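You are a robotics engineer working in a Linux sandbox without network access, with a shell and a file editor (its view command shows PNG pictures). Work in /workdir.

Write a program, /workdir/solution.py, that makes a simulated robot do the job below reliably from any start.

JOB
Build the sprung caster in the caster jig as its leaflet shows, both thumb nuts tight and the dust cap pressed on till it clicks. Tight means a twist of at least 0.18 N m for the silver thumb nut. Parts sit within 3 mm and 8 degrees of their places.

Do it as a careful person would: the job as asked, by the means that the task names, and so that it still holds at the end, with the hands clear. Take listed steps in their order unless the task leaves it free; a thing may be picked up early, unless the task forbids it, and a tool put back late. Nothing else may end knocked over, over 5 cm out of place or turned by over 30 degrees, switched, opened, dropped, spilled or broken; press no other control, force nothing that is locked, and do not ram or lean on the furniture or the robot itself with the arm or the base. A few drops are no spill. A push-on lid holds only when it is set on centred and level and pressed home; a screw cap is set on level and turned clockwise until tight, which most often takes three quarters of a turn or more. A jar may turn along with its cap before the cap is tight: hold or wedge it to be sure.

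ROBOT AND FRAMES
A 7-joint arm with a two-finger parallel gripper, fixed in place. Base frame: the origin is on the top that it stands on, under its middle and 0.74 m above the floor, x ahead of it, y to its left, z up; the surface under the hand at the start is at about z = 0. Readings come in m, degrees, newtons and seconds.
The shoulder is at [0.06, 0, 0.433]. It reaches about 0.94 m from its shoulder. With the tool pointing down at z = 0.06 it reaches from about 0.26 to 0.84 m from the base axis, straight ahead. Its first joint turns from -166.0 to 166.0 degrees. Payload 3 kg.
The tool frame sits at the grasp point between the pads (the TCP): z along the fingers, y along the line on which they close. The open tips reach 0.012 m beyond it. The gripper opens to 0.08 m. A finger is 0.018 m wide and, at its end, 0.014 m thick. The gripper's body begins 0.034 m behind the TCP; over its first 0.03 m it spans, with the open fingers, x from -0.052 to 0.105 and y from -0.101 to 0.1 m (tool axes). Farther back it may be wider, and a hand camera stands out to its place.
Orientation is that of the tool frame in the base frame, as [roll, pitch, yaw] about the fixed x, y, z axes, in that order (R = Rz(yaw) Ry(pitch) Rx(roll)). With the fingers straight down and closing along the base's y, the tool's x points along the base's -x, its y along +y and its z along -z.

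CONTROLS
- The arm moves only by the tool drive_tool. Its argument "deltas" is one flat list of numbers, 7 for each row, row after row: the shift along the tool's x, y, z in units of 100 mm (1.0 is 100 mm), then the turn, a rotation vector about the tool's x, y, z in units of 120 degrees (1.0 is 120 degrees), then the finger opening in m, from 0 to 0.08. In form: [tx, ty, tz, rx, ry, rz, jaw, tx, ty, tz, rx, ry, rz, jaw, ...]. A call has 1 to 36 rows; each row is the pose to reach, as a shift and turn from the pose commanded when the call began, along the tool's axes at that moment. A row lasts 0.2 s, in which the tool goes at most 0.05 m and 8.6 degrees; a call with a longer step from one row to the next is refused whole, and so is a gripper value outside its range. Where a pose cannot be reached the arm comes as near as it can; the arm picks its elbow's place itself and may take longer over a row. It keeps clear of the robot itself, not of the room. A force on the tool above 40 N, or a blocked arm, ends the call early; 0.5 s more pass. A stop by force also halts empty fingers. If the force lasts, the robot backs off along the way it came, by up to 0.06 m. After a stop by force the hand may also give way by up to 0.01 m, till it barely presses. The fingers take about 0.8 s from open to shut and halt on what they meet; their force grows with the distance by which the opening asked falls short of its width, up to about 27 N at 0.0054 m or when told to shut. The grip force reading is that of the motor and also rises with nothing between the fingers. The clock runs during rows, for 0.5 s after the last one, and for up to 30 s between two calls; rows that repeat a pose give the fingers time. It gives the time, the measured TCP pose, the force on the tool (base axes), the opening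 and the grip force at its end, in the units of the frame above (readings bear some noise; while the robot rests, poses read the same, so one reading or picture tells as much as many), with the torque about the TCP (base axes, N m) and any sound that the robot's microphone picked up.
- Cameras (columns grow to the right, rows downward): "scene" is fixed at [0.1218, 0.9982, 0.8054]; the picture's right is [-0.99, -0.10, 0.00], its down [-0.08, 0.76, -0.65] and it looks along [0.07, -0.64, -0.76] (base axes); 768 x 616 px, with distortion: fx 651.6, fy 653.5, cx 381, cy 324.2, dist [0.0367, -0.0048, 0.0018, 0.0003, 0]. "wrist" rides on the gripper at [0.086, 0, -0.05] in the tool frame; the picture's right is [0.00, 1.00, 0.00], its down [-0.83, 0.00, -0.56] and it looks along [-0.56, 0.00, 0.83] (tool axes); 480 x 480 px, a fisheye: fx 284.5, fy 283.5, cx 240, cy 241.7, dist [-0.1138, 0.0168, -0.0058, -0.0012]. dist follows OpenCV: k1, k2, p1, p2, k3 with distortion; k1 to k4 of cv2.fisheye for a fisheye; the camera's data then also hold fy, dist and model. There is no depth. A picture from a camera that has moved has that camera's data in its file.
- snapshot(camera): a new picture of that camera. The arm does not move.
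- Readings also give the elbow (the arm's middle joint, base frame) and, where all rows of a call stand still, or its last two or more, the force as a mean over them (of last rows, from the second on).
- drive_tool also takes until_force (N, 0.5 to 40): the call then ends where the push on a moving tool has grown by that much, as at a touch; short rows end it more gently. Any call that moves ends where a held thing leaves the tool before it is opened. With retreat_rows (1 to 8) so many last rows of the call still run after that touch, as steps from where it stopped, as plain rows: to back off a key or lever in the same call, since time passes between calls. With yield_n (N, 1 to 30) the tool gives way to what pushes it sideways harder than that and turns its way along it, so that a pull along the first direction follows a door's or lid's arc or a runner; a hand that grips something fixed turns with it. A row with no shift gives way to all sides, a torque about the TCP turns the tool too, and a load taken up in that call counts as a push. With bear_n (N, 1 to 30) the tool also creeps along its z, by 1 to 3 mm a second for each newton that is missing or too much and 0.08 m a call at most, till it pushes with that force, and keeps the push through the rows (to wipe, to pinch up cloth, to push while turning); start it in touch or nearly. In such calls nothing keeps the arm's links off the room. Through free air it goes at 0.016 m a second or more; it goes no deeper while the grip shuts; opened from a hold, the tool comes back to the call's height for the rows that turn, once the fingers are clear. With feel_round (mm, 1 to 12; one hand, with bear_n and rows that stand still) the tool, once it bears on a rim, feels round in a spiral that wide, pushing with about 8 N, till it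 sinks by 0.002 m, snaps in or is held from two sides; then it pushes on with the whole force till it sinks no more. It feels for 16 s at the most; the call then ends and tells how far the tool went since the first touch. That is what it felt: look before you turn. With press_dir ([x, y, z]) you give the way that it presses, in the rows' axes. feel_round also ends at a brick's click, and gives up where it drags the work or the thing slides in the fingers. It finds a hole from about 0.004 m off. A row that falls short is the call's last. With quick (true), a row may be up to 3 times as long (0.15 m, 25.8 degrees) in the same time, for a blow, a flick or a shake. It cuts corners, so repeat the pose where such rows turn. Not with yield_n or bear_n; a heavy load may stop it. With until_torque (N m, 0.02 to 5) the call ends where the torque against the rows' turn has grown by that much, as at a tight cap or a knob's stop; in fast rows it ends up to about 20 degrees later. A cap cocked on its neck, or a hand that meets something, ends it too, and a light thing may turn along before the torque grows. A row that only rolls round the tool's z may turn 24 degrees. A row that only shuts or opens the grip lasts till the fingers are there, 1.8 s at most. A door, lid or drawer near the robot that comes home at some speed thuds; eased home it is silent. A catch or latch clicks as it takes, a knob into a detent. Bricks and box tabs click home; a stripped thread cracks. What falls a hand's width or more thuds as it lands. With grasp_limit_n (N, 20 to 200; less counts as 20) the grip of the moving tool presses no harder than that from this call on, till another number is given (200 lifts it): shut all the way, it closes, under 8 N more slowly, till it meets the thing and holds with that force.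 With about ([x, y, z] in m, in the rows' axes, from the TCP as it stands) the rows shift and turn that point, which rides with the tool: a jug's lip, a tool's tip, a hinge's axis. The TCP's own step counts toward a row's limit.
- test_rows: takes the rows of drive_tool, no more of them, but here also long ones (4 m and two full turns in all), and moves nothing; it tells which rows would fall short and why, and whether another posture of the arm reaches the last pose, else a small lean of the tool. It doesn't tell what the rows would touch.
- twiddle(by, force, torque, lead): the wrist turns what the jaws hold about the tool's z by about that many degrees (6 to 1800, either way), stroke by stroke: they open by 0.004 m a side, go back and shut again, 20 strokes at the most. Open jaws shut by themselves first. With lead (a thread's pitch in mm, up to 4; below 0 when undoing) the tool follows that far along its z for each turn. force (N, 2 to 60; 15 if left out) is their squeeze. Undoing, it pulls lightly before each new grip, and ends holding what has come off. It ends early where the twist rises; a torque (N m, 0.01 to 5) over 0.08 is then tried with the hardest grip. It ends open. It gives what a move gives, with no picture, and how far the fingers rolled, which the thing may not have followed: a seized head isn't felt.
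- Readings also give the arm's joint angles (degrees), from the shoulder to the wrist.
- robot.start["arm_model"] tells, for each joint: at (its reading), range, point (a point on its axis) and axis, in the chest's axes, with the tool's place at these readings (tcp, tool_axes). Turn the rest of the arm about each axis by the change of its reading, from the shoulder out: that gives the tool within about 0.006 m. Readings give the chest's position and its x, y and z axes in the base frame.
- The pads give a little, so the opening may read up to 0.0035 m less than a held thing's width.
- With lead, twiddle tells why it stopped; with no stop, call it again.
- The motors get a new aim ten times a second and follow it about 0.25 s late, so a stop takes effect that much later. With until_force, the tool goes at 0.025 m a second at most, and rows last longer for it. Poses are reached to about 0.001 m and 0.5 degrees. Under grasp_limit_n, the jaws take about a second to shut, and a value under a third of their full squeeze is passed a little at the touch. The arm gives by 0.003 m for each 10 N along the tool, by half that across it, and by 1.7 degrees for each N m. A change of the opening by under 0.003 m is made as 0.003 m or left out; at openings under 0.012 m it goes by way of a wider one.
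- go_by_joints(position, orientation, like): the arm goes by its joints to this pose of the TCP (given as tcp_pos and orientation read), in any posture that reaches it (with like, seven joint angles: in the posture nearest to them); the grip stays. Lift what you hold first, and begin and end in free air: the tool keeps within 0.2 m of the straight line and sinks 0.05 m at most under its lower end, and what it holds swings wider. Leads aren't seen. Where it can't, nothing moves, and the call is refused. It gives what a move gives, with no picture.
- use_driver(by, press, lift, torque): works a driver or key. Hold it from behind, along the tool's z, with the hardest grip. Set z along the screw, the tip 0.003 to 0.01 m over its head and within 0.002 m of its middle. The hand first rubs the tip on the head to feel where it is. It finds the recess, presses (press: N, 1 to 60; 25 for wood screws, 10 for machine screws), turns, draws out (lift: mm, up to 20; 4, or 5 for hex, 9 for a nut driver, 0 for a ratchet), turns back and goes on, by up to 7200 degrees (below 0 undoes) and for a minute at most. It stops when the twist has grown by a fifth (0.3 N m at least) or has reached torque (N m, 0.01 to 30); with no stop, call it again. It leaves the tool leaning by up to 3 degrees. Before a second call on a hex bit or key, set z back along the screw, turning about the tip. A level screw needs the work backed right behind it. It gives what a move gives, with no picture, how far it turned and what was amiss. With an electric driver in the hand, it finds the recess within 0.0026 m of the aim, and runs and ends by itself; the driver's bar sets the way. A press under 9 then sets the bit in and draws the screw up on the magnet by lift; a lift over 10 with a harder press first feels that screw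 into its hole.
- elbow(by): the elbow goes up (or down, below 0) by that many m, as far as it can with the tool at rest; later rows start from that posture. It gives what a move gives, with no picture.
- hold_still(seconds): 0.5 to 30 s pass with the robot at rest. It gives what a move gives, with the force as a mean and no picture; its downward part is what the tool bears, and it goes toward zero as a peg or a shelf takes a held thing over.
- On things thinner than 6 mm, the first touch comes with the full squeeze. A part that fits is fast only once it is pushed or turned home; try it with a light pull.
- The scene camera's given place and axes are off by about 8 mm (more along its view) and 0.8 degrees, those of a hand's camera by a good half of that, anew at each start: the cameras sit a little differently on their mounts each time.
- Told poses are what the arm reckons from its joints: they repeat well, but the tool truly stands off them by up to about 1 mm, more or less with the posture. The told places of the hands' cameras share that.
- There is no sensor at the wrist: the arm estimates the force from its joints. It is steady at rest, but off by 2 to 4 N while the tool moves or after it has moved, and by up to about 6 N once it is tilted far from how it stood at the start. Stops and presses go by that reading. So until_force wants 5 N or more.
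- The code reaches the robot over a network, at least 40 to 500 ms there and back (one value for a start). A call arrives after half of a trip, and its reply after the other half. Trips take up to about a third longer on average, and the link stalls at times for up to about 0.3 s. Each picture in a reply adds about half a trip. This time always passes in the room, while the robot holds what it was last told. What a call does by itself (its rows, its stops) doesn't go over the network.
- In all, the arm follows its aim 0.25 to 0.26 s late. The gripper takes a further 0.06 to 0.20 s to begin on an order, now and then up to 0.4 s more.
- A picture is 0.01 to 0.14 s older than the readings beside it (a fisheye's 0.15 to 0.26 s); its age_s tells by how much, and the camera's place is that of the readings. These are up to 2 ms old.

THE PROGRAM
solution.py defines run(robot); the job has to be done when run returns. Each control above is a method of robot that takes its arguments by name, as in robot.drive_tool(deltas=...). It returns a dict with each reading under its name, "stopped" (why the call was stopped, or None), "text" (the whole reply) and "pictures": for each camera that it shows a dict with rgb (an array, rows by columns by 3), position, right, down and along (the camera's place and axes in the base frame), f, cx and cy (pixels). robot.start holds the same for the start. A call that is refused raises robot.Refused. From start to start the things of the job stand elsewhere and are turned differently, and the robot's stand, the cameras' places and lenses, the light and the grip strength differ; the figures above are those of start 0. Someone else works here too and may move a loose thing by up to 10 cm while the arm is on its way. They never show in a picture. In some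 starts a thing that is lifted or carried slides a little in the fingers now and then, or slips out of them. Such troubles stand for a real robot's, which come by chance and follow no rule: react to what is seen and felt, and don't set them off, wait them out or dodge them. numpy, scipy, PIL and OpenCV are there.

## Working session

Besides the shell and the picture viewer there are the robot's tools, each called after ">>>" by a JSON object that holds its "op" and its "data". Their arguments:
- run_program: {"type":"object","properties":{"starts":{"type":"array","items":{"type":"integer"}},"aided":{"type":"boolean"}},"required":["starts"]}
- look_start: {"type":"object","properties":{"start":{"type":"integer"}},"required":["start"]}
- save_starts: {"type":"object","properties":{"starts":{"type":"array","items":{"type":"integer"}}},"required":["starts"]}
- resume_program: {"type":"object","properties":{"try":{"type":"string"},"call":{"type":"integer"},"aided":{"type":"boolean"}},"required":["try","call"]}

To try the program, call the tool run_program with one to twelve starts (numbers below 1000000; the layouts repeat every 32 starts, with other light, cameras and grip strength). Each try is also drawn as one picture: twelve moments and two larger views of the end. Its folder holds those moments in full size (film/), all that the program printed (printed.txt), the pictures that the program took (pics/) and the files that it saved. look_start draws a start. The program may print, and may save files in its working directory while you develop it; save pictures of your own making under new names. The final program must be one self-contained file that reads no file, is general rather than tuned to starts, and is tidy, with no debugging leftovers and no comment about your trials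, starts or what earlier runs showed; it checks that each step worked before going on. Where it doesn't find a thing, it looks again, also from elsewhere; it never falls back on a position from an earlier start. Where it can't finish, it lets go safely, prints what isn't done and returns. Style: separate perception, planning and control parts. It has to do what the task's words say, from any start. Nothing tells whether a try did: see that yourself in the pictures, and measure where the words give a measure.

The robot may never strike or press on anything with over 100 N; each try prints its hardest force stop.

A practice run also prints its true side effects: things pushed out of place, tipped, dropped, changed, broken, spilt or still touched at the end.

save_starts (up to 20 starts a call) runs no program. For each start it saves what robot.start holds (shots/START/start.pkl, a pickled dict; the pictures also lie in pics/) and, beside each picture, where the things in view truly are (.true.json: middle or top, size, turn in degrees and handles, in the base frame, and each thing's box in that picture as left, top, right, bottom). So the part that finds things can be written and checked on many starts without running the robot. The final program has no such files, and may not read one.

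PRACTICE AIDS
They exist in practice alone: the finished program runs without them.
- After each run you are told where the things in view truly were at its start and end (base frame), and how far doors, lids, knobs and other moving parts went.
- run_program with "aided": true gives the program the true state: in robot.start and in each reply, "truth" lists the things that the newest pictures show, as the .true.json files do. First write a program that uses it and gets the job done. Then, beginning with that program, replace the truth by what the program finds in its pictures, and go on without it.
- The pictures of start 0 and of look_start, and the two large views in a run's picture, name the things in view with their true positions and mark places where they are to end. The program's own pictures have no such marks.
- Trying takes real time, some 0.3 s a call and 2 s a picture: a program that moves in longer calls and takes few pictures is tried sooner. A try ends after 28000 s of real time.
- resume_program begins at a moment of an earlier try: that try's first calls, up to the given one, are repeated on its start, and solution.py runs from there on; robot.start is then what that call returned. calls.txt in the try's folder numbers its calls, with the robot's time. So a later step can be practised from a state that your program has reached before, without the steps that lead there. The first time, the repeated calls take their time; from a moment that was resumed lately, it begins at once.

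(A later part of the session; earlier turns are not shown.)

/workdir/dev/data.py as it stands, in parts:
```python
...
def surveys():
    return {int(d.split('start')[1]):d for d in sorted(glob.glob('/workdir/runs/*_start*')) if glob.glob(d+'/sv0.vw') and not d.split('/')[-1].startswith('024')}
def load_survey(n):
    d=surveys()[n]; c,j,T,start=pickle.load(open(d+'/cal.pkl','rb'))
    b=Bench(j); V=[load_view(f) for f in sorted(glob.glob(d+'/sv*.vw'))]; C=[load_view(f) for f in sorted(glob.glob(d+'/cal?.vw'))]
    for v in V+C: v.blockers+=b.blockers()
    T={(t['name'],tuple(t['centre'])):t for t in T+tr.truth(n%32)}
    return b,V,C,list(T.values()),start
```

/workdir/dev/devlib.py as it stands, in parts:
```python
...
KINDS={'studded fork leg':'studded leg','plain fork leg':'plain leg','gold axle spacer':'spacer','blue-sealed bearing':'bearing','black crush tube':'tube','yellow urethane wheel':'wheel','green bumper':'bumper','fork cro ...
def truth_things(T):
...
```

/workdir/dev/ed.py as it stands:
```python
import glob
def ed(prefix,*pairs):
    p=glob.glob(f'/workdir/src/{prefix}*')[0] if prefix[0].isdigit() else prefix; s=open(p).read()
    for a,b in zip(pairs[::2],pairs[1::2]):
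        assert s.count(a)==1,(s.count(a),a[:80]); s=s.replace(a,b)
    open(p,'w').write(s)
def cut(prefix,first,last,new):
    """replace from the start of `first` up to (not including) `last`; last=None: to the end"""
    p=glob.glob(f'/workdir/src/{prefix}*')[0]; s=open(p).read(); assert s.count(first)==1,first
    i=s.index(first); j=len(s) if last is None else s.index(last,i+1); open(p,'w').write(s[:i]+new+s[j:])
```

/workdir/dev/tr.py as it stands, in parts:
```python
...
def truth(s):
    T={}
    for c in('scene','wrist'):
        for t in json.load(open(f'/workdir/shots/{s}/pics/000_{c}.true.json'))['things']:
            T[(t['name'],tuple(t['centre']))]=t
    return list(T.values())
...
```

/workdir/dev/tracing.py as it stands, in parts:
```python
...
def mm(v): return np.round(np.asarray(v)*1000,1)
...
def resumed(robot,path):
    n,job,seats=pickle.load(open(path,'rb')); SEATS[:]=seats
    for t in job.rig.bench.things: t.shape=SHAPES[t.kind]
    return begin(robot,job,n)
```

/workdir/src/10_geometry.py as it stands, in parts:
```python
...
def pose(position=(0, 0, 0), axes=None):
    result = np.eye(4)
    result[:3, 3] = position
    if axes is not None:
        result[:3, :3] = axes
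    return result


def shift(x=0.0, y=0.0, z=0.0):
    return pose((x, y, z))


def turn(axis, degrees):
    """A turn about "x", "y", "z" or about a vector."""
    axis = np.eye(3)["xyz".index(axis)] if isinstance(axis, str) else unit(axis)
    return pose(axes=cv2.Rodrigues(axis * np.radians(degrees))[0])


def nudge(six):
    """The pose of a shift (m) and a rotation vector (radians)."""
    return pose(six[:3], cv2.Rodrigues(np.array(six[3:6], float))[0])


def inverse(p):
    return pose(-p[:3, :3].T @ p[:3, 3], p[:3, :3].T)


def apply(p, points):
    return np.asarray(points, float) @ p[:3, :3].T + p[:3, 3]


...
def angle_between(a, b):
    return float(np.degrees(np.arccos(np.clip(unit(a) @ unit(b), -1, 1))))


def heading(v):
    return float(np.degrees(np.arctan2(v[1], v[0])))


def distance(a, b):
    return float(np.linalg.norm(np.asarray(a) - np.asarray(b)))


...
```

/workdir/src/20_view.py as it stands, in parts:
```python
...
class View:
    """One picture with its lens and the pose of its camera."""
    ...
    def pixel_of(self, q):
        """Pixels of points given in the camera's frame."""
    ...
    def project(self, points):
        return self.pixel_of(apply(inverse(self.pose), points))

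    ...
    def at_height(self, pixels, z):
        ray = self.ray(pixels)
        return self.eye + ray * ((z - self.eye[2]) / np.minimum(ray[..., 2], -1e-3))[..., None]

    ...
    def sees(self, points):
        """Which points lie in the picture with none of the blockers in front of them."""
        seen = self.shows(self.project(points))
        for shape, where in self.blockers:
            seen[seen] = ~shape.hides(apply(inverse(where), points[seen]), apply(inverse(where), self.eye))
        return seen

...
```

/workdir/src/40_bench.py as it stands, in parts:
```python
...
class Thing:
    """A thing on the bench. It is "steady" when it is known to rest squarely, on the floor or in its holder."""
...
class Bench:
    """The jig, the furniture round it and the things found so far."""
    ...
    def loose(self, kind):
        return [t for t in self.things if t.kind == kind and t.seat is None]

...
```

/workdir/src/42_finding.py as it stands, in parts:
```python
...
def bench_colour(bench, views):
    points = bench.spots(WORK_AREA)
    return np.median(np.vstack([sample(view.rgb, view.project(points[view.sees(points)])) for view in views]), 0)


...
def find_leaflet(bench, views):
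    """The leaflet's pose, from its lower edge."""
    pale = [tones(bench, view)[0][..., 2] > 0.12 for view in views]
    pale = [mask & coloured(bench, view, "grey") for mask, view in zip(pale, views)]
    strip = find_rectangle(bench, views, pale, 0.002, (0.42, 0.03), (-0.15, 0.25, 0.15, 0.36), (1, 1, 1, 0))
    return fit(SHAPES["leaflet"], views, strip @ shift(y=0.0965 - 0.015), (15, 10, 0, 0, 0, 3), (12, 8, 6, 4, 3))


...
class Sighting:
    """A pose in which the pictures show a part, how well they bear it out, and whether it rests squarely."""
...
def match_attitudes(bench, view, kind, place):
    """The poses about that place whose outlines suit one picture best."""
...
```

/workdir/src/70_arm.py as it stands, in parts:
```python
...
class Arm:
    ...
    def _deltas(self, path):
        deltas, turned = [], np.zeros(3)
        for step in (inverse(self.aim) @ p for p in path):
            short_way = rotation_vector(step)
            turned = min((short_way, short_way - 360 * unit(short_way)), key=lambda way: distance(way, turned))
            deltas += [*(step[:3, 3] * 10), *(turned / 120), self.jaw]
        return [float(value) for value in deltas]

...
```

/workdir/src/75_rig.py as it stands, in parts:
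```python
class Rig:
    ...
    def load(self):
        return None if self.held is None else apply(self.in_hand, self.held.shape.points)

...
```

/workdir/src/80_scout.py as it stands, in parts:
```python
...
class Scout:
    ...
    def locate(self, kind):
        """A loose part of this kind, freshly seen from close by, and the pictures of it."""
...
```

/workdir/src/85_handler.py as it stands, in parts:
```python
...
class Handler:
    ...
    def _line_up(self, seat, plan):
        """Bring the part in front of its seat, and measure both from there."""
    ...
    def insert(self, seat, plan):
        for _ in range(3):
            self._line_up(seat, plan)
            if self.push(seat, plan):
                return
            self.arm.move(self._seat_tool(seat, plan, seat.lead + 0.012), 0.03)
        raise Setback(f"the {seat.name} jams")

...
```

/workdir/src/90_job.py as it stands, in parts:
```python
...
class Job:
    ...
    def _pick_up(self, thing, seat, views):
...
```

View /workdir/start0/pics/000_scene.png

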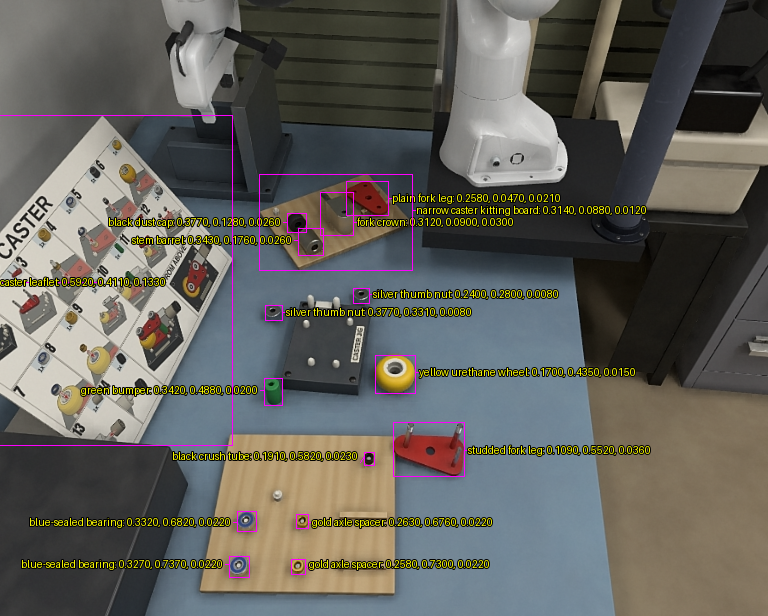

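```bash
cd /workdir; cat dev/lib.py dev/devlib.py dev/harness.py dev/data.py dev/t_plan.py dev/tr.py dev/t_hit.py; ls runs; ls runs/032_start10 | head -30; python -c "import numba" ; python -V; nproc; free -g
```

```text
import glob,pickle,sys,time,json
sys.path.insert(0,'/workdir/dev')
for _f in sorted(glob.glob('/workdir/src/*.py')):
    exec(compile(open(_f).read(),_f,'exec'))
from mont import mont
np.set_printoptions(precision=4,suppress=True,linewidth=170)
MOUNT0=pose([0.086,0,-0.05],np.array([[0,1,0],[-0.8267,0,-0.5625],[-0.5625,0,0.8267]]).T)
def handmask(v):
    yy,xx=np.mgrid[:480,:480]
    v.usable[(np.hypot(xx-240,yy-241)>262)|(yy>400)]=0
def lv(f,corr=np.eye(4),cam='wrist',fing=True):
    o=pickle.load(open(f,'rb')); v=View(o['pictures'][cam],corr); v.o=o
    if cam=='wrist':
        handmask(v)
        if fing: v.usable[315:,50:160]=0; v.usable[315:,330:440]=0
    return v
def draw(v,items,size=120,sc=4,centre=None,gamma=0.7):
    px=[edges_in_view(s,v,inverse(v.pose)@p)[1] for s,p in items]
    allp=np.vstack(px)
    c=centre if centre is not None else ((allp.min(0)+allp.max(0))/2 if len(allp) else v.project(items[0][1][:3,3]))
    o=np.array(c)-size/2
    M=np.array([[sc,0,-o[0]*sc],[0,sc,-o[1]*sc]],float)
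    im=cv2.warpAffine(np.ascontiguousarray(v.rgb[:,:,::-1]),M,(int(size*sc),int(size*sc)),flags=cv2.INTER_CUBIC)
    im=(255*(im/255.)**gamma).astype(np.uint8)
    for k,p in enumerate(px):
        for q in p: cv2.circle(im,tuple(np.round((q-o)*sc*16).astype(int).tolist()),16,[(0,255,0),(255,0,255),(0,255,255),(255,255,0)][k%4],-1,cv2.LINE_AA,4)
    return im
def bundle(build,par,sig,views,place,reaches=(8,6,4,3,2,2,2),pv=None):
    """fit shape parameters too. build(par)->Shape, place(par,k,view)->in_camera"""
    par=np.array(par,float);p0=par.copy();sig=np.array(sig,float)
    for reach in reaches:
        S=build(par);h=np.minimum(sig*1e-3,1e-3)
        Ss=[build(par+h*e).points for e in np.eye(len(par))]
        J=[];r=[];w=[];vi=[]
        for k,v in enumerate(views):
            idx,px,n,wt=edges_in_view(S,v,place(par,k,v))
            if not len(idx): continue
            off,cl=nearest_edges(v,px,n,reach)
            J.append(np.column_stack([((v.pixel_of(apply(place(par+h*e,k,v),P[idx]))-px)*n).sum(1)/hh for e,P,hh in zip(np.eye(len(par)),Ss,h)]))
            r.append(off);w.append(wt*cl);vi.append(np.full(len(off),k))
        J=np.vstack(J);r=np.concatenate(r);w=np.concatenate(w);vi=np.concatenate(vi);d=np.zeros(len(par));sc=max(.25*reach,.45)
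        for _ in range(6):
            t=w/(1+((r-J@d)/sc)**2);H=J.T@(J*t[:,None])+np.diag(sig**-2.)
            d=np.linalg.solve(H,J.T@(t*r)-(par-p0)/sig**2)
        par+=d
    e=r-J@d
    print('rms per view',np.round([np.sqrt(np.average(np.minimum(e[vi==k]**2,1),weights=w[vi==k]+1e-9)) for k in np.unique(vi)],2))
    return par,np.sqrt(np.diag(np.linalg.inv(H)))
from lib import *
KINDS={'studded fork leg':'studded leg','plain fork leg':'plain leg','gold axle spacer':'spacer','blue-sealed bearing':'bearing','black crush tube':'tube','yellow urethane wheel':'wheel','green bumper':'bumper','fork crown':'crown','stem barrel':'barrel','silver thumb nut':'nut','black dust cap':'cap','caster leaflet':'leaflet','narrow caster kitting board':'narrow board','wide caster kitting board':'wide board'}
def truth_things(T):
    out=[]
    for t in T:
        k=KINDS.get(t['name']);c=np.array(t['centre']);Y=turn('z',t['yaw'])
        if k=='tube': b=pose(c*[1,1,0])@Y@shift(-.062,.08);out.append(Thing('wide board',b));out+=[Thing(n,b@p) for n,p in KIT['wide board']]
        if k=='plain leg': b=pose(c*[1,1,0])@Y@shift(0,.069);out.append(Thing('narrow board',b));out+=[Thing(n,b@p) for n,p in KIT['narrow board']]
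        if k=='studded leg': out.append(Thing(k,pose(c)@Y@shift(-.0322,-.0052,-.0315)))
        if k in('wheel','bumper','nut'): out.append(Thing(k,pose(c)))
        if k=='leaflet': out.append(Thing(k,pose(c*[1,1,0])@Y))
    return out
def save_view(v,name,**extra):
    d=dict(v.__dict__); d['_slopes']=d['_edge_maps']=None; d['blockers']=[]; d.update(extra); pickle.dump(d,open(name+'.vw','wb'))
def load_view(f):
    v=View.__new__(View); v.__dict__.update(pickle.load(open(f,'rb'))); v._edge_maps=None
    if v.fisheye: v.blockers=[(block_shape(finger_blocks(getattr(v,'opening',0.08)-0.001)),v.tool)]
    return v
def start_rig(robot):
    rig=Rig(robot);sc=View(robot.start['pictures']['scene'])
    J,_=find_jig(sc,pose(sc.at_height(sc.centre,0)),0.35,180)
    p=sc.at_height(sc.project(apply(J,[0,0,.028])),.028)
    rig.bench=Bench(shift(*p[:2])@turn('z',heading(J[:3,0])))
    return rig
def pic_view(f,corr=np.eye(4),opening=0.08):
    d=json.load(open(f+'.json')); d['rgb']=cv2.imread(f+'.png')[:,:,::-1].copy()
    v=View(d); tool=v.told@inverse(MOUNT0)
    return hand_view(d,tool,opening,corr)
from devlib import *
import os
class Counted:
    def __init__(s,robot,n=0):
        s._r=robot; s.n=n; s.start=robot.start; s.Refused=robot.Refused; s.truth={}; s.verbose=False; s._see(robot.start)
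    def _see(s,r):
        if r.get('truth'): s.last_truth=r['truth']
    def __getattr__(s,name):
        if name.startswith('_') or name=='last_truth': raise AttributeError(name)
        f=getattr(s._r,name)
        def g(**k):
            s.n+=1; r=f(**k); s._see(r)
            if s.verbose and name not in('snapshot','test_rows'):
                t=r['text'].split('\n'); t=[l for l in t if not l.startswith(('tcp_pos','orientation','joint','elbow','chest','wrist_force','moment','gripper_','clock','truth'))]
                print(f"  [{s.n}] {name} F={np.round(r['wrist_force'],1)} w={r['gripper_width']*1000:.1f} {' | '.join(t)[:260]}")
            return r
        return g
def checkpoint(obj,rig,tag):
    robot=rig.arm.robot; rig.arm.robot=None
    try: pickle.dump((robot.n,obj),open(f'ck_{tag}.pkl','wb'))
    finally: rig.arm.robot=robot
    print('checkpoint',tag,'call',robot.n)
def p6(P): return f"{np.round(P[:3,3]*1000,2)} {np.round(rotation_vector(P),2)}"
from devlib import *
import tr
def surveys():
    return {int(d.split('start')[1]):d for d in sorted(glob.glob('/workdir/runs/*_start*')) if glob.glob(d+'/sv0.vw') and not d.split('/')[-1].startswith('024')}
def load_survey(n):
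    d=surveys()[n]; c,j,T,start=pickle.load(open(d+'/cal.pkl','rb'))
    b=Bench(j); V=[load_view(f) for f in sorted(glob.glob(d+'/sv*.vw'))]; C=[load_view(f) for f in sorted(glob.glob(d+'/cal?.vw'))]
    for v in V+C: v.blockers+=b.blockers()
    T={(t['name'],tuple(t['centre'])):t for t in T+tr.truth(n%32)}
    return b,V,C,list(T.values()),start
from data import *
import copy
Js=pickle.load(open('jigs.pkl','rb'))
def bench_for(s):
    start=pickle.load(open(f'/workdir/shots/{s}/start.pkl','rb'))
    n=[k for k in surveys() if k%32==s]
    if n:
        b,V,C,T,_=load_survey(n[0]); b.colour=bench_colour(b,V)
    else:
        J=Js[s]; b=Bench(shift(*J[:2,3])@turn('z',heading(J[:3,0]))); T=tr.truth(s); V=None
    b.things=truth_things(T)
    if V:
        for t in b.things:
            if t.kind in('wheel','bumper','studded leg','nut'):
                f=examine(b,V,t.kind,t.middle*[1,1,0]+[0,0,.02]); t.pose=f.pose
        if not b.loose('leaflet'): b.things.append(Thing('leaflet',find_leaflet(b,V)[0]))
    return b,Router(Kinematics(start))
for s in [int(a) for a in sys.argv[1:]]:
    b,router=bench_for(s); out=[]; t0=time.time()
    for seat in SEATS:
        th=b.loose(seat.kind)[0]; note=''
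        for k in range(4):
            P=GripPlanner(router,b,th,seat); d=P.direct()
            if d:
                g=d[0].grip
                if g.style[1] or note or d[0].short>.02: out.append(f'{seat.name}:{note}p{g.style[1]}'+(f' s{d[0].short*1000:.0f}' if d[0].short>.02 else ''))
                break
            p=next(P.by_parking(),None)
            if p is None: out.append(f'{seat.name}:{note}**NONE** at {th.middle.round(3)}'); break
            th.pose=p.target; note+=f'park(p{p.grip.style[1]},t{angle_between(th.pose[:3,2],UP):.0f})'
        else: out.append(f'{seat.name}:{note}**LOOP**')
        th.pose=b.home(seat)[0]; th.seat=seat
    print(s,'; '.join(out),f'{time.time()-t0:.0f}s',flush=True)
import json,pickle,numpy as np
def truth(s):
    T={}
    for c in('scene','wrist'):
        for t in json.load(open(f'/workdir/shots/{s}/pics/000_{c}.true.json'))['things']:
            T[(t['name'],tuple(t['centre']))]=t
    return list(T.values())
if __name__=='__main__':
  from collections import defaultdict
  D=defaultdict(list)
  for s in range(32):
    for t in truth(s): D[t['name']].append((s,t))
  for n in ['studded fork leg','yellow urethane wheel','green bumper','narrow caster kitting board','caster leaflet']:
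    print(n,len(D[n]))
    print('  '+'; '.join(f"{s}:{t['centre'][0]:.2f},{t['centre'][1]:.2f},{t['centre'][2]:.3f} y{t['yaw']:.0f} t{t['tilt']}" for s,t in D[n]))
  for n in D: print(n,len(D[n]),D[n][0][1]['size'],sorted(set((t['centre'][2],t['tilt']) for s,t in D[n])))
from vw import *
for run,n,h in (('032_start39',254,.0),('032_start37',284,.015),('032_start37',299,0),('032_start39',269,0)):
    v=tv(run,n); b=v.bench; T=pose(-UP*(HOVER-h))@v.tool
    print(run,n,'tool',(T[:3,3]*1000).round(1),'jig',(apply(inverse(b.jig),T[:3,3])*1000).round(),'facing',round(heading(-T[:3,0])-heading(b.jig[:3,0])),'lean',round(angle_between(T[:3,2],-UP)))
    out=[]
    for name,pts in [(t.kind,apply(t.pose,t.shape.points)) for t in b.things if t.kind!='bumper']+[('jig',apply(b.jig,SHAPES['jig'].points))]:
        q=apply(inverse(T),pts); g=gaps_to(hand_boxes(.035),q); out.append((round(g.min()*1000,1),name,(q[g.argmin()]*1000).round().tolist()))
    print('   ',[(float(a),b_,c) for a,b_,c in sorted(out)[:3]])
003_start3
004_start3
005_start3
006_start3
007_start3
008_start3
009_start3
010_start10
011_start10
012_start10
013_start10
014_start10
015_start10
016_start10
017_start10
018_start10
019_start10
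020_start10
021_start10
022_start10
023_start10
024_start100
024_start101
025_start100
025_start101
026_start103
026_start109
026_start110
026_start114
026_start117
026_start118
026_start120
026_start122
026_start125
026_start126
026_start97
026_start99
027_start109
028_start109
029_start109
030_start10
030_start39
030_start44
031_start10
031_start39
032_start10
032_start37
032_start39
032_start44
032_start45
032_start48
032_start57
032_start60
calls.txt
ck00.pkl
ck01.pkl
ck02.pkl
ck03.pkl
ck04.pkl
ck05.pkl
ck06.pkl
ck07.pkl
ck08.pkl
ck09.pkl
ck10.pkl
ck11.pkl
ck12.pkl
ck13.pkl
film
film.png
log.txt
pics
printed.txt
solution.py
v002.pkl
v005.pkl
v008.pkl
v011.pkl
v014.pkl
v017.pkl
v020.pkl
v024.pkl
v027.pkl
Python 3.13.15
2
               total        used        free      shared  buff/cache   available
Mem:               3           0           3           0           0           3
Swap:              0           0           0Traceback (most recent call last):
  File "<string>", line 1, in <module>
    import numba
ModuleNotFoundError: No module named 'numba'
```

```bash
cd /workdir; grep -n "NO WAY" runs/032_start60/log.txt runs/032_start39/log.txt | head; dev/lg 032_start60 '===== lower spacer' 22; sed -n 70,100p runs/032_start60/calls.txt | cut -c1-100; for s in 10 37 39 44 45 48 57 60; do tail -1 runs/032_start$s/printed.txt; tail -1 runs/032_start$s/log.txt; done
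```

```text
runs/032_start60/log.txt:27:[93 t137] travel NO WAY to [476.  274.3 115.7] twist 26 lean 1 
runs/032_start39/log.txt:182:[408 t1167] travel NO WAY to [378.1  35.9  56.4] twist 38 lean 11 
runs/032_start39/log.txt:191:[432 t1203] travel NO WAY to [377.7  35.4  57.8] twist 37 lean 10 
runs/032_start39/log.txt:200:[456 t1238] travel NO WAY to [378.2  35.7  56.3] twist 38 lean 10 
runs/032_start39/log.txt:211:[481 t1274] travel NO WAY to [378.2  35.9  56.3] twist 38 lean 10 
runs/032_start39/log.txt:224:[520 t1330] travel NO WAY to [378.   36.3  55.1] twist 39 lean 10 
runs/032_start39/log.txt:235:[545 t1366] travel NO WAY to [379.1  36.4  55.9] twist 38 lean 12 
runs/032_start39/log.txt:244:[569 t1400] travel NO WAY to [378.4  36.   56.6] twist 38 lean 10 
[73 t113] ===== lower spacer
[76 t117] track spacer v76 False d[0. 0. 0.] r[0. 0. 0.] s0.59 TRUE[-0.1 -0.1 -0.] 
[79 t121] inspect spacer v76,79 d[0.2 -0.9 -0.5] r[1.6 0.3 0.3] at [262.3 295.2 21.5] tilt 2 steady False s0.77 TRUE[-0.3 0.8 0.5] (13s)
[82 t129] track spacer v76,79,82 True d[0.2 -0.1 0.3] r[0.6 0.4 -0.1] s0.76 TRUE[-0.4 0.9 0.1] 
[85 t133] track spacer v76,79,82,85 True d[-0. -0. 0.1] r[-1.4 -0.3 0.1] s0.74 TRUE[-0.4 1. 0.] 
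[87 t134] track_in_hand v87 d[0.2 -0.2 0.] r[-0. -0. 0.] s0.66 TRUE[-0.3 1.2 0.] tilt 1 
[87 t134] grasp spacer True style (0, 0, 8) w13.9 twist 29 lean 2 (17s)
[93 t137] travel NO WAY to [476. 274.3 115.7] twist 26 lean 1 
[96 t142] track_in_hand v96 d[-0. -0.2 -0.] r[-0. 2.1 0.] s0.68 TRUE[0.8 1.1 -0.3] tilt 1 
[101 t151] park done (18s)
[108 t162] inspect spacer v104,108 d[1.1 0.6 -1.2] r[1. 2. -23.6] at [447.1 66.1 3.] tilt 2 steady False s0.73 TRUE[-0.1 -0.1 1.] (14s)
[114 t175] inspect spacer v111,114 d[-0.3 -0.3 1.2] r[5.4 -1.8 -1.4] at [446.8 65.8 4.2] tilt 7 steady False s0.66 TRUE[0.2 0.2 -0.2] (15s)
[120 t188] inspect spacer v117,120 d[0.3 0.4 -1.2] r[-5. -0.2 2.7] at [447.2 66.2 3.] tilt 2 steady False s0.72 TRUE[-0.2 -0.2 1.] (13s)
[127 t201] inspect spacer v123,127 d[-0.1 -0.3 0.8] r[3.4 -1.8 -0.7] at [447.1 65.9 3.7] tilt 6 steady False s0.75 TRUE[-0.1 0.1 0.3] (16s)
[133 t213] inspect spacer v130,133 d[0. 0.1 -0.9] r[-3.5 1.1 -1.] at [447.1 65.9 2.8] tilt 2 steady False s0.71 TRUE[-0.1 0.1 1.2] (15s)
[139 t225] inspect spacer v136,139 d[0. -0.2 1.1] r[3.7 -0. -1.9] at [447.2 65.7 3.9] tilt 5 steady False s0.74 TRUE[-0.2 0.3 0.1] (14s)
[145 t236] inspect spacer v142,145 d[-0. 0.4 -0.8] r[-4.6 1.4 3.4] at [447.1 66.1 3.1] tilt 1 steady False s0.7 TRUE[-0.1 -0.1 0.9] (14s)
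[145 t236] fill !! the lower spacer could not be fitted
[145 t236] END
70 110.2 s drive_tool
71 111.5 s drive_tool
72 112.8 s drive_tool
73 113.0 s snapshot
74 113.6 s test_rows
75 116.7 s drive_tool
76 116.9 s snapshot
77 117.3 s test_rows
78 120.6 s drive_tool
79 120.8 s snapshot
80 126.5 s test_rows
81 128.6 s drive_tool
82 128.8 s snapshot
83 130.3 s drive_tool
84 132.6 s drive_tool
85 132.8 s snapshot
86 134.5 s drive_tool
87 134.7 s snapshot
88 136.1 s drive_tool
89 137.4 s drive_tool
90 137.8 s test_rows
91 138.1 s test_rows
92 138.4 s test_rows
93 138.7 s test_rows
94 139.4 s test_rows
95 142.5 s drive_tool
96 142.7 s snapshot
97 144.5 s drive_tool
98 147.0 s drive_tool
99 148.5 s drive_tool
100 149.8 s drive_tool
real 3368s
[523 t1124] END
real 1535s
[450 t925] END
real 4369s
[569 t1400] END
real 550s
[215 t324] END
real 683s
[252 t371] END
real 705s
[232 t433] END
real 596s
[226 t348] END
real 408s
[145 t236] END
```

```bash
cd /workdir; cat > solution.py <<'EOF'
import sys; sys.path.insert(0,'/workdir/dev')
from tracing import *
def run(robot):
    job=resumed(robot,'/workdir/runs/032_start60/ck01.pkl')
    arm=job.rig.arm; n=[0]
    def can_drive(self,path):
        picked = np.unique(np.linspace(0, len(path) - 1, min(len(path), 30)).round().astype(int))
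        reply = self.robot.test_rows(deltas=self._deltas([path[k] for k in picked]))
        ok="would fall short" not in reply["text"]
        if not ok:
            print(len(path),np.degrees(self.joints).round(),reply['text'][:600]); print([mm(p[:3,3]).round().tolist() for p in path])
            n[0]+=1
            if n[0]>1: raise RuntimeError
        return ok
    Arm.can_drive=can_drive
    try:
        th,v=job.scout.locate('spacer'); plan=job._pick_up(th,SEATS[1],v); job.handler._line_up(SEATS[1],plan); print('fine')
    except RuntimeError: pass
EOF
```

```text
(no output)
```

>>> {"op": "resume_program", "data": {"try": "032_start60", "call": 73}}

```text
start 60: the program ran to its end; ended at 135 s after 18 calls; force stops 0; side effects: caster spacer is still touched; picture: runs/033_start60/film.png
truly, at the start (base frame, m): studded fork leg middle [0.335, 0.44, 0.037], turned 4.0 degrees; plain fork leg middle [0.771, 0.145, 0.021], turned -12.0 degrees; gold axle spacer middle [0.207, 0.292, 0.022], turned 4.0 degrees; blue-sealed bearing middle [0.202, 0.362, 0.022], turned 4.0 degrees; gold axle spacer middle [0.262, 0.296, 0.022], turned 4.0 degrees; blue-sealed bearing middle [0.257, 0.366, 0.022], turned 4.0 degrees; black crush tube middle [0.355, 0.223, 0.023], turned 4.0 degrees; yellow urethane wheel middle [0.531, 0.178, 0.015], turned 178.0 degrees; green bumper middle [0.316, 0.095, 0.02], turned 31.0 degrees; fork crown middle [0.782, 0.213, 0.03], turned -171.0 degrees; stem barrel middle [0.748, 0.297, 0.026], turned -27.0 degrees; silver thumb nut middle [0.13, 0.323, 0.008], turned 40.0 degrees; silver thumb nut middle [0.646, 0.4, 0.008], turned 30.0 degrees; black dust cap middle [0.806, 0.284, 0.026], turned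 174.0 degrees
truly, at the end (base frame, m): studded fork leg middle [0.508, 0.28, 0.06], turned 0.0 degrees; plain fork leg middle [0.771, 0.145, 0.021], turned -12.0 degrees; gold axle spacer middle [0.208, 0.292, 0.022], turned 4.0 degrees; blue-sealed bearing middle [0.202, 0.362, 0.022], turned 4.0 degrees; gold axle spacer middle [0.264, 0.296, 0.072], turned 4.0 degrees; blue-sealed bearing middle [0.257, 0.366, 0.022], turned 4.0 degrees; black crush tube middle [0.355, 0.223, 0.023], turned 4.0 degrees; yellow urethane wheel middle [0.531, 0.178, 0.015], turned 178.0 degrees; green bumper middle [0.316, 0.095, 0.02], turned 31.0 degrees; fork crown middle [0.782, 0.213, 0.03], turned -171.0 degrees; stem barrel middle [0.748, 0.297, 0.026], turned -27.0 degrees; silver thumb nut middle [0.13, 0.323, 0.008], turned 40.0 degrees; silver thumb nut middle [0.646, 0.4, 0.008], turned 30.0 degrees; black dust cap middle [0.806, 0.284, 0.026], turned 174.0 degrees; wide caster kitting board middle [0.287, 0.298, 0.012], turned 4.0 degrees; red ball grip middle [0.007, 0.38, 0.037], turned 0.0 degrees
10 [  29.   41.   36.  136.  110.  -24. -131.] would fall short: row 7, 8, 9, 10 (row 7: joint 5, 6 at its end (1 is at the shoulder); short by 0.011 m and 1.0 degrees; another posture of the arm reaches the last pose)
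[[263.0, 295.0, 105.0], [263.0, 295.0, 130.0], [296.0, 299.0, 130.0], [330.0, 301.0, 130.0], [366.0, 299.0, 130.0], [402.0, 294.0, 130.0], [438.0, 286.0, 130.0], [475.0, 274.0, 130.0], [475.0, 274.0, 115.0], [475.0, 274.0, 59.0]]
10 [  29.   41.   36.  136.  110.  -24. -131.] would fall short: row 7, 8, 9, 10 (row 7: joint 5, 6 at its end (1 is at the shoulder); short by 0.014 m and 1.0 degrees; another posture of the arm reaches the last pose)
[[264.0, 296.0, 105.0], [264.0, 296.0, 130.0], [297.0, 301.0, 130.0], [331.0, 302.0, 130.0], [366.0, 300.0, 130.0], [402.0, 295.0, 130.0], [439.0, 286.0, 130.0], [475.0, 274.0, 130.0], [475.0, 274.0, 115.0], [475.0, 274.0, 59.0]]
```

```bash
cd /workdir/dev; python - <<'EOF'
from data import *
from collections import defaultdict
Js=pickle.load(open('jigs.pkl','rb'))
for n in surveys():
    c,j,T,start=pickle.load(open(surveys()[n]+'/cal.pkl','rb')); 
    if n%32 in Js if isinstance(Js,dict) else True:
        d=inverse(j)@Js[n%32]; print(n%32,np.round(d[:2,3]*1000,1),round(heading(d[:3,0]),1),end=' | ')
print()
D=defaultdict(list)
for s in range(32):
    J=Js[s]
    for t in tr.truth(s):
        if t['name'] not in KINDS: D[t['name']].append((s,*(apply(inverse(J),t['centre'])*1000).round()[:2].tolist(),round(t['yaw']-heading(J[:3,0]))))
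for k,v in D.items(): print(k,len(v),v[:6])
print(tr.truth(0)[0])
EOF
```

```text
4 [29.9 -1.1] 0.1 | 5 [-2.6  0.7] 0.8 | 7 [-7.2 -4.2] -0.4 | 13 [ 2.7 -4.8] 0.3 | 14 [8.3 4.5] 0.6 | 18 [-3.2 -5.4] -0.2 | 21 [-21.1   0.3] 0.2 | 22 [ 2.9 -1.1] -0.0 | 24 [10.4 -5.5] 0.1 | 26 [3.2 6.1] -0.2 | 29 [12.1 -3.3] 0.4 | 30 [ 0.2 -0.4] -0.3 | 1 [0.2 3.9] 0.3 | 
red ball grip 5 [(2, -497.0, 119.0, 0), (5, -496.0, 108.0, 0), (12, -490.0, 107.0, -1), (14, -508.0, 104.0, 0), (15, -500.0, 120.0, 0)]
black thumb nut 1 [(5, -563.0, 111.0, 0)]
orange toggle link 1 [(6, -544.0, -78.0, 0)]
{'name': 'studded fork leg', 'centre': [0.109, 0.552, 0.036], 'size': [0.098, 0.056, 0.063], 'yaw': 172.0, 'tilt': 6, 'foot_top_z': [0.0, 0.073]}
```

```bash
cd /workdir/dev; python - <<'EOF'
import json
d=json.load(open('/workdir/shots/0/pics/000_scene.true.json')); print(d.keys()); print({k:(v if k!='things' else v[0]) for k,v in d.items()}.__repr__()[:900])
EOF
```

```text
dict_keys(['time_s', 'things'])
{'time_s': 0.0, 'things': {'name': 'studded fork leg', 'centre': [0.109, 0.552, 0.036], 'size': [0.098, 0.056, 0.063], 'yaw': 172.0, 'tilt': 6, 'foot_top_z': [0.0, 0.073], 'box': [393, 422, 464, 476]}}
```

```bash
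cd /workdir/dev; cat > mkbench.py <<'EOF'
"""offline benches for all 32 layouts -> benches.pkl"""
from data import *
Js=pickle.load(open('jigs.pkl','rb')); out={}
for s in range(32):
    start=pickle.load(open(f'/workdir/shots/{s}/start.pkl','rb')); v=View(start['pictures']['scene'])
    T=[t for t in json.load(open(f'/workdir/shots/{s}/pics/000_scene.true.json'))['things'] if KINDS.get(t['name']) in ROUND and min(t['box'][:2])>2 and t['box'][2]<765 and t['box'][3]<613]
    P=np.array([t['centre'] for t in T]); B=np.array([t['box'] for t in T],float); px=(B[:,:2]+B[:,2:])/2
    sg=np.array([.008]*3+[.014]*3)
    r=least_squares(lambda x:np.append((v.pixel_of(apply(inverse(v.told@nudge(x)),P))-px).ravel(),x/sg*.7),np.zeros(6),x_scale=sg,loss='soft_l1')
    v.pose=v.told@nudge(r.x)
    J=Js[s]; top=v.at_height(View(start['pictures']['scene']).project(apply(J,UP*.028)),.028)
    J,sup=fit(SHAPES['jig'],[v],shift(*top[:2])@turn('z',heading(J[:3,0])),(5,5,0,0,0,2))
    n=[k for k in surveys() if k%32==s]; note=''
    if n:
        b,V,C,T,_=load_survey(n[0]); note=f'jigerr {(inverse(b.jig)@J)[:2,3].round(4)*1000}'
    else: b=Bench(J); T=tr.truth(s); V=[v]
    b.colour=bench_colour(b,V); b.things=truth_things(T)
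    if n:
        L=find_leaflet(b,V)[0]
        for t in b.loose('leaflet'): d=inverse(L)@t.pose; note+=f' leaf {d[:2,3].round(3)} {heading(d[:3,0]):.0f}'
        b.things=[t for t in b.things if t.kind!='leaflet']+[Thing('leaflet',L)]
    for t in b.things:
        tt=min(T,key=lambda q:distance(q['centre'],t.middle))
        if t.kind in('wheel','bumper','studded leg','nut') and tt['tilt']>2:
            c=np.array(tt['centre'])
            G=[w for vv in V if vv.sees(c[None])[0] for w in match_attitudes(b,vv,t.kind,c)]
            f=max((Sighting(b,V,t.kind,w) for w in G),key=lambda q:q.merit,default=None)
            if f: 
                t.pose=f.pose if t.kind=='studded leg' else pose(c,f.pose[:3,:3]); note+=f" {t.kind} t{tt['tilt']}/{angle_between(f.pose[:3,2],UP):.0f}"
            else: note+=f' {t.kind} UNSEEN'
    have=[t.kind for t in b.things]
    note+=' missing '+','.join(k for k in set(KINDS.values()) if have.count(k)<(2 if k=='nut' else 1)) if len(have)<17 else ''
    print(s,f'{sup:.2f}',note,flush=True)
    out[s]=(b.jig,[(t.kind,t.pose) for t in b.things])
pickle.dump(out,open('benches.pkl','wb'))
EOF
time python mkbench.py
```

```text
0 0.77  studded leg t6/6
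1 0.78 jigerr [0.1 0.8] leaf [-0.002 -0.002] -0 studded leg t7/7 nut t54/104
2 0.75 
3 0.84  nut t90/120
4 0.77 jigerr [0.8 0.5] leaf [ 0.001 -0.001] 0 nut t180/0
5 0.81 jigerr [-0.8  0.6] leaf [-0.004 -0.002] 0Traceback (most recent call last):
  File "/workdir/dev/mkbench.py", line 6, in <module>
    T=[t for t in json.load(open(f'/workdir/shots/{s}/pics/000_scene.true.json'))['things'] if KINDS.get(t['name']) in ROUND and min(t['box'][:2])>2 and t['box'][2]<765 and t['box'][3]<613]
                                                                                                                                     ~^^^^^^^
KeyError: 'box'

real	0m11.997s
user	0m12.739s
sys	0m0.480s
```

```bash
cd /workdir/dev; python - <<'EOF'
from ed import ed
ed('mkbench.py',"in ROUND and min","in ROUND and 'box' in t and min",
"else pose(c,f.pose[:3,:3]);","else pose(c)@turn('z',heading(f.pose[:3,2]))@turn('y',tt['tilt']);")
EOF
time python mkbench.py
```

```text
0 0.77  studded leg t6/6
1 0.78 jigerr [0.1 0.8] leaf [-0.002 -0.002] -0 studded leg t7/7 nut t54/104
2 0.75 
3 0.84  nut t90/120
4 0.77 jigerr [0.8 0.5] leaf [ 0.001 -0.001] 0 nut t180/0
5 0.81 jigerr [-0.8  0.6] leaf [-0.004 -0.002] 0
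6 0.65  missing leaflet
7 0.78 jigerr [-0.3  2.2] leaf [ 0.003 -0.001] -1 studded leg t10/10
8 0.78 
9 0.80 
10 0.81 
11 0.80  missing leaflet
12 0.79  missing leaflet
13 0.83 jigerr [-0.2 -0.2] leaf [ 0.002 -0.003] -1 studded leg t7/5
14 0.78 jigerr [-1.1  0.6] leaf [-0.005 -0.001] -0
15 0.76  missing leaflet
16 0.76  missing leaflet
17 0.77  studded leg t14/14
18 0.80 jigerr [0.8 1.7] leaf [0.004 0.   ] -0 studded leg t10/10 bumper t90/88 bumper t90/89
19 0.84  missing leaflet
20 0.80  studded leg t16/16
21 0.81 jigerr [0.2 1.4] leaf [0.001 0.001] -0
22 0.78 jigerr [-0.  -0.2] leaf [ 0.    -0.002] 0
23 0.77  studded leg t17/18 missing leaflet
24 0.79 jigerr [0.6 0.4] leaf [ 0.001 -0.002] 0 wheel t21/22 nut t53/55
25 0.82  studded leg t9/10
26 0.77 jigerr [-0.3  0.8] leaf [ 0.001 -0.   ] 0 bumper t90/91
27 0.81  studded leg t6/6 missing leaflet
28 0.81  studded leg t13/13
29 0.81 jigerr [0.4 0.1] leaf [ 0.    -0.001] 0 nut t17/17
30 0.80 jigerr [2.  1.4] leaf [0.002 0.001] -0
31 0.74  missing leaflet
real	0m47.413s
user	0m51.342s
sys	0m0.864s
```

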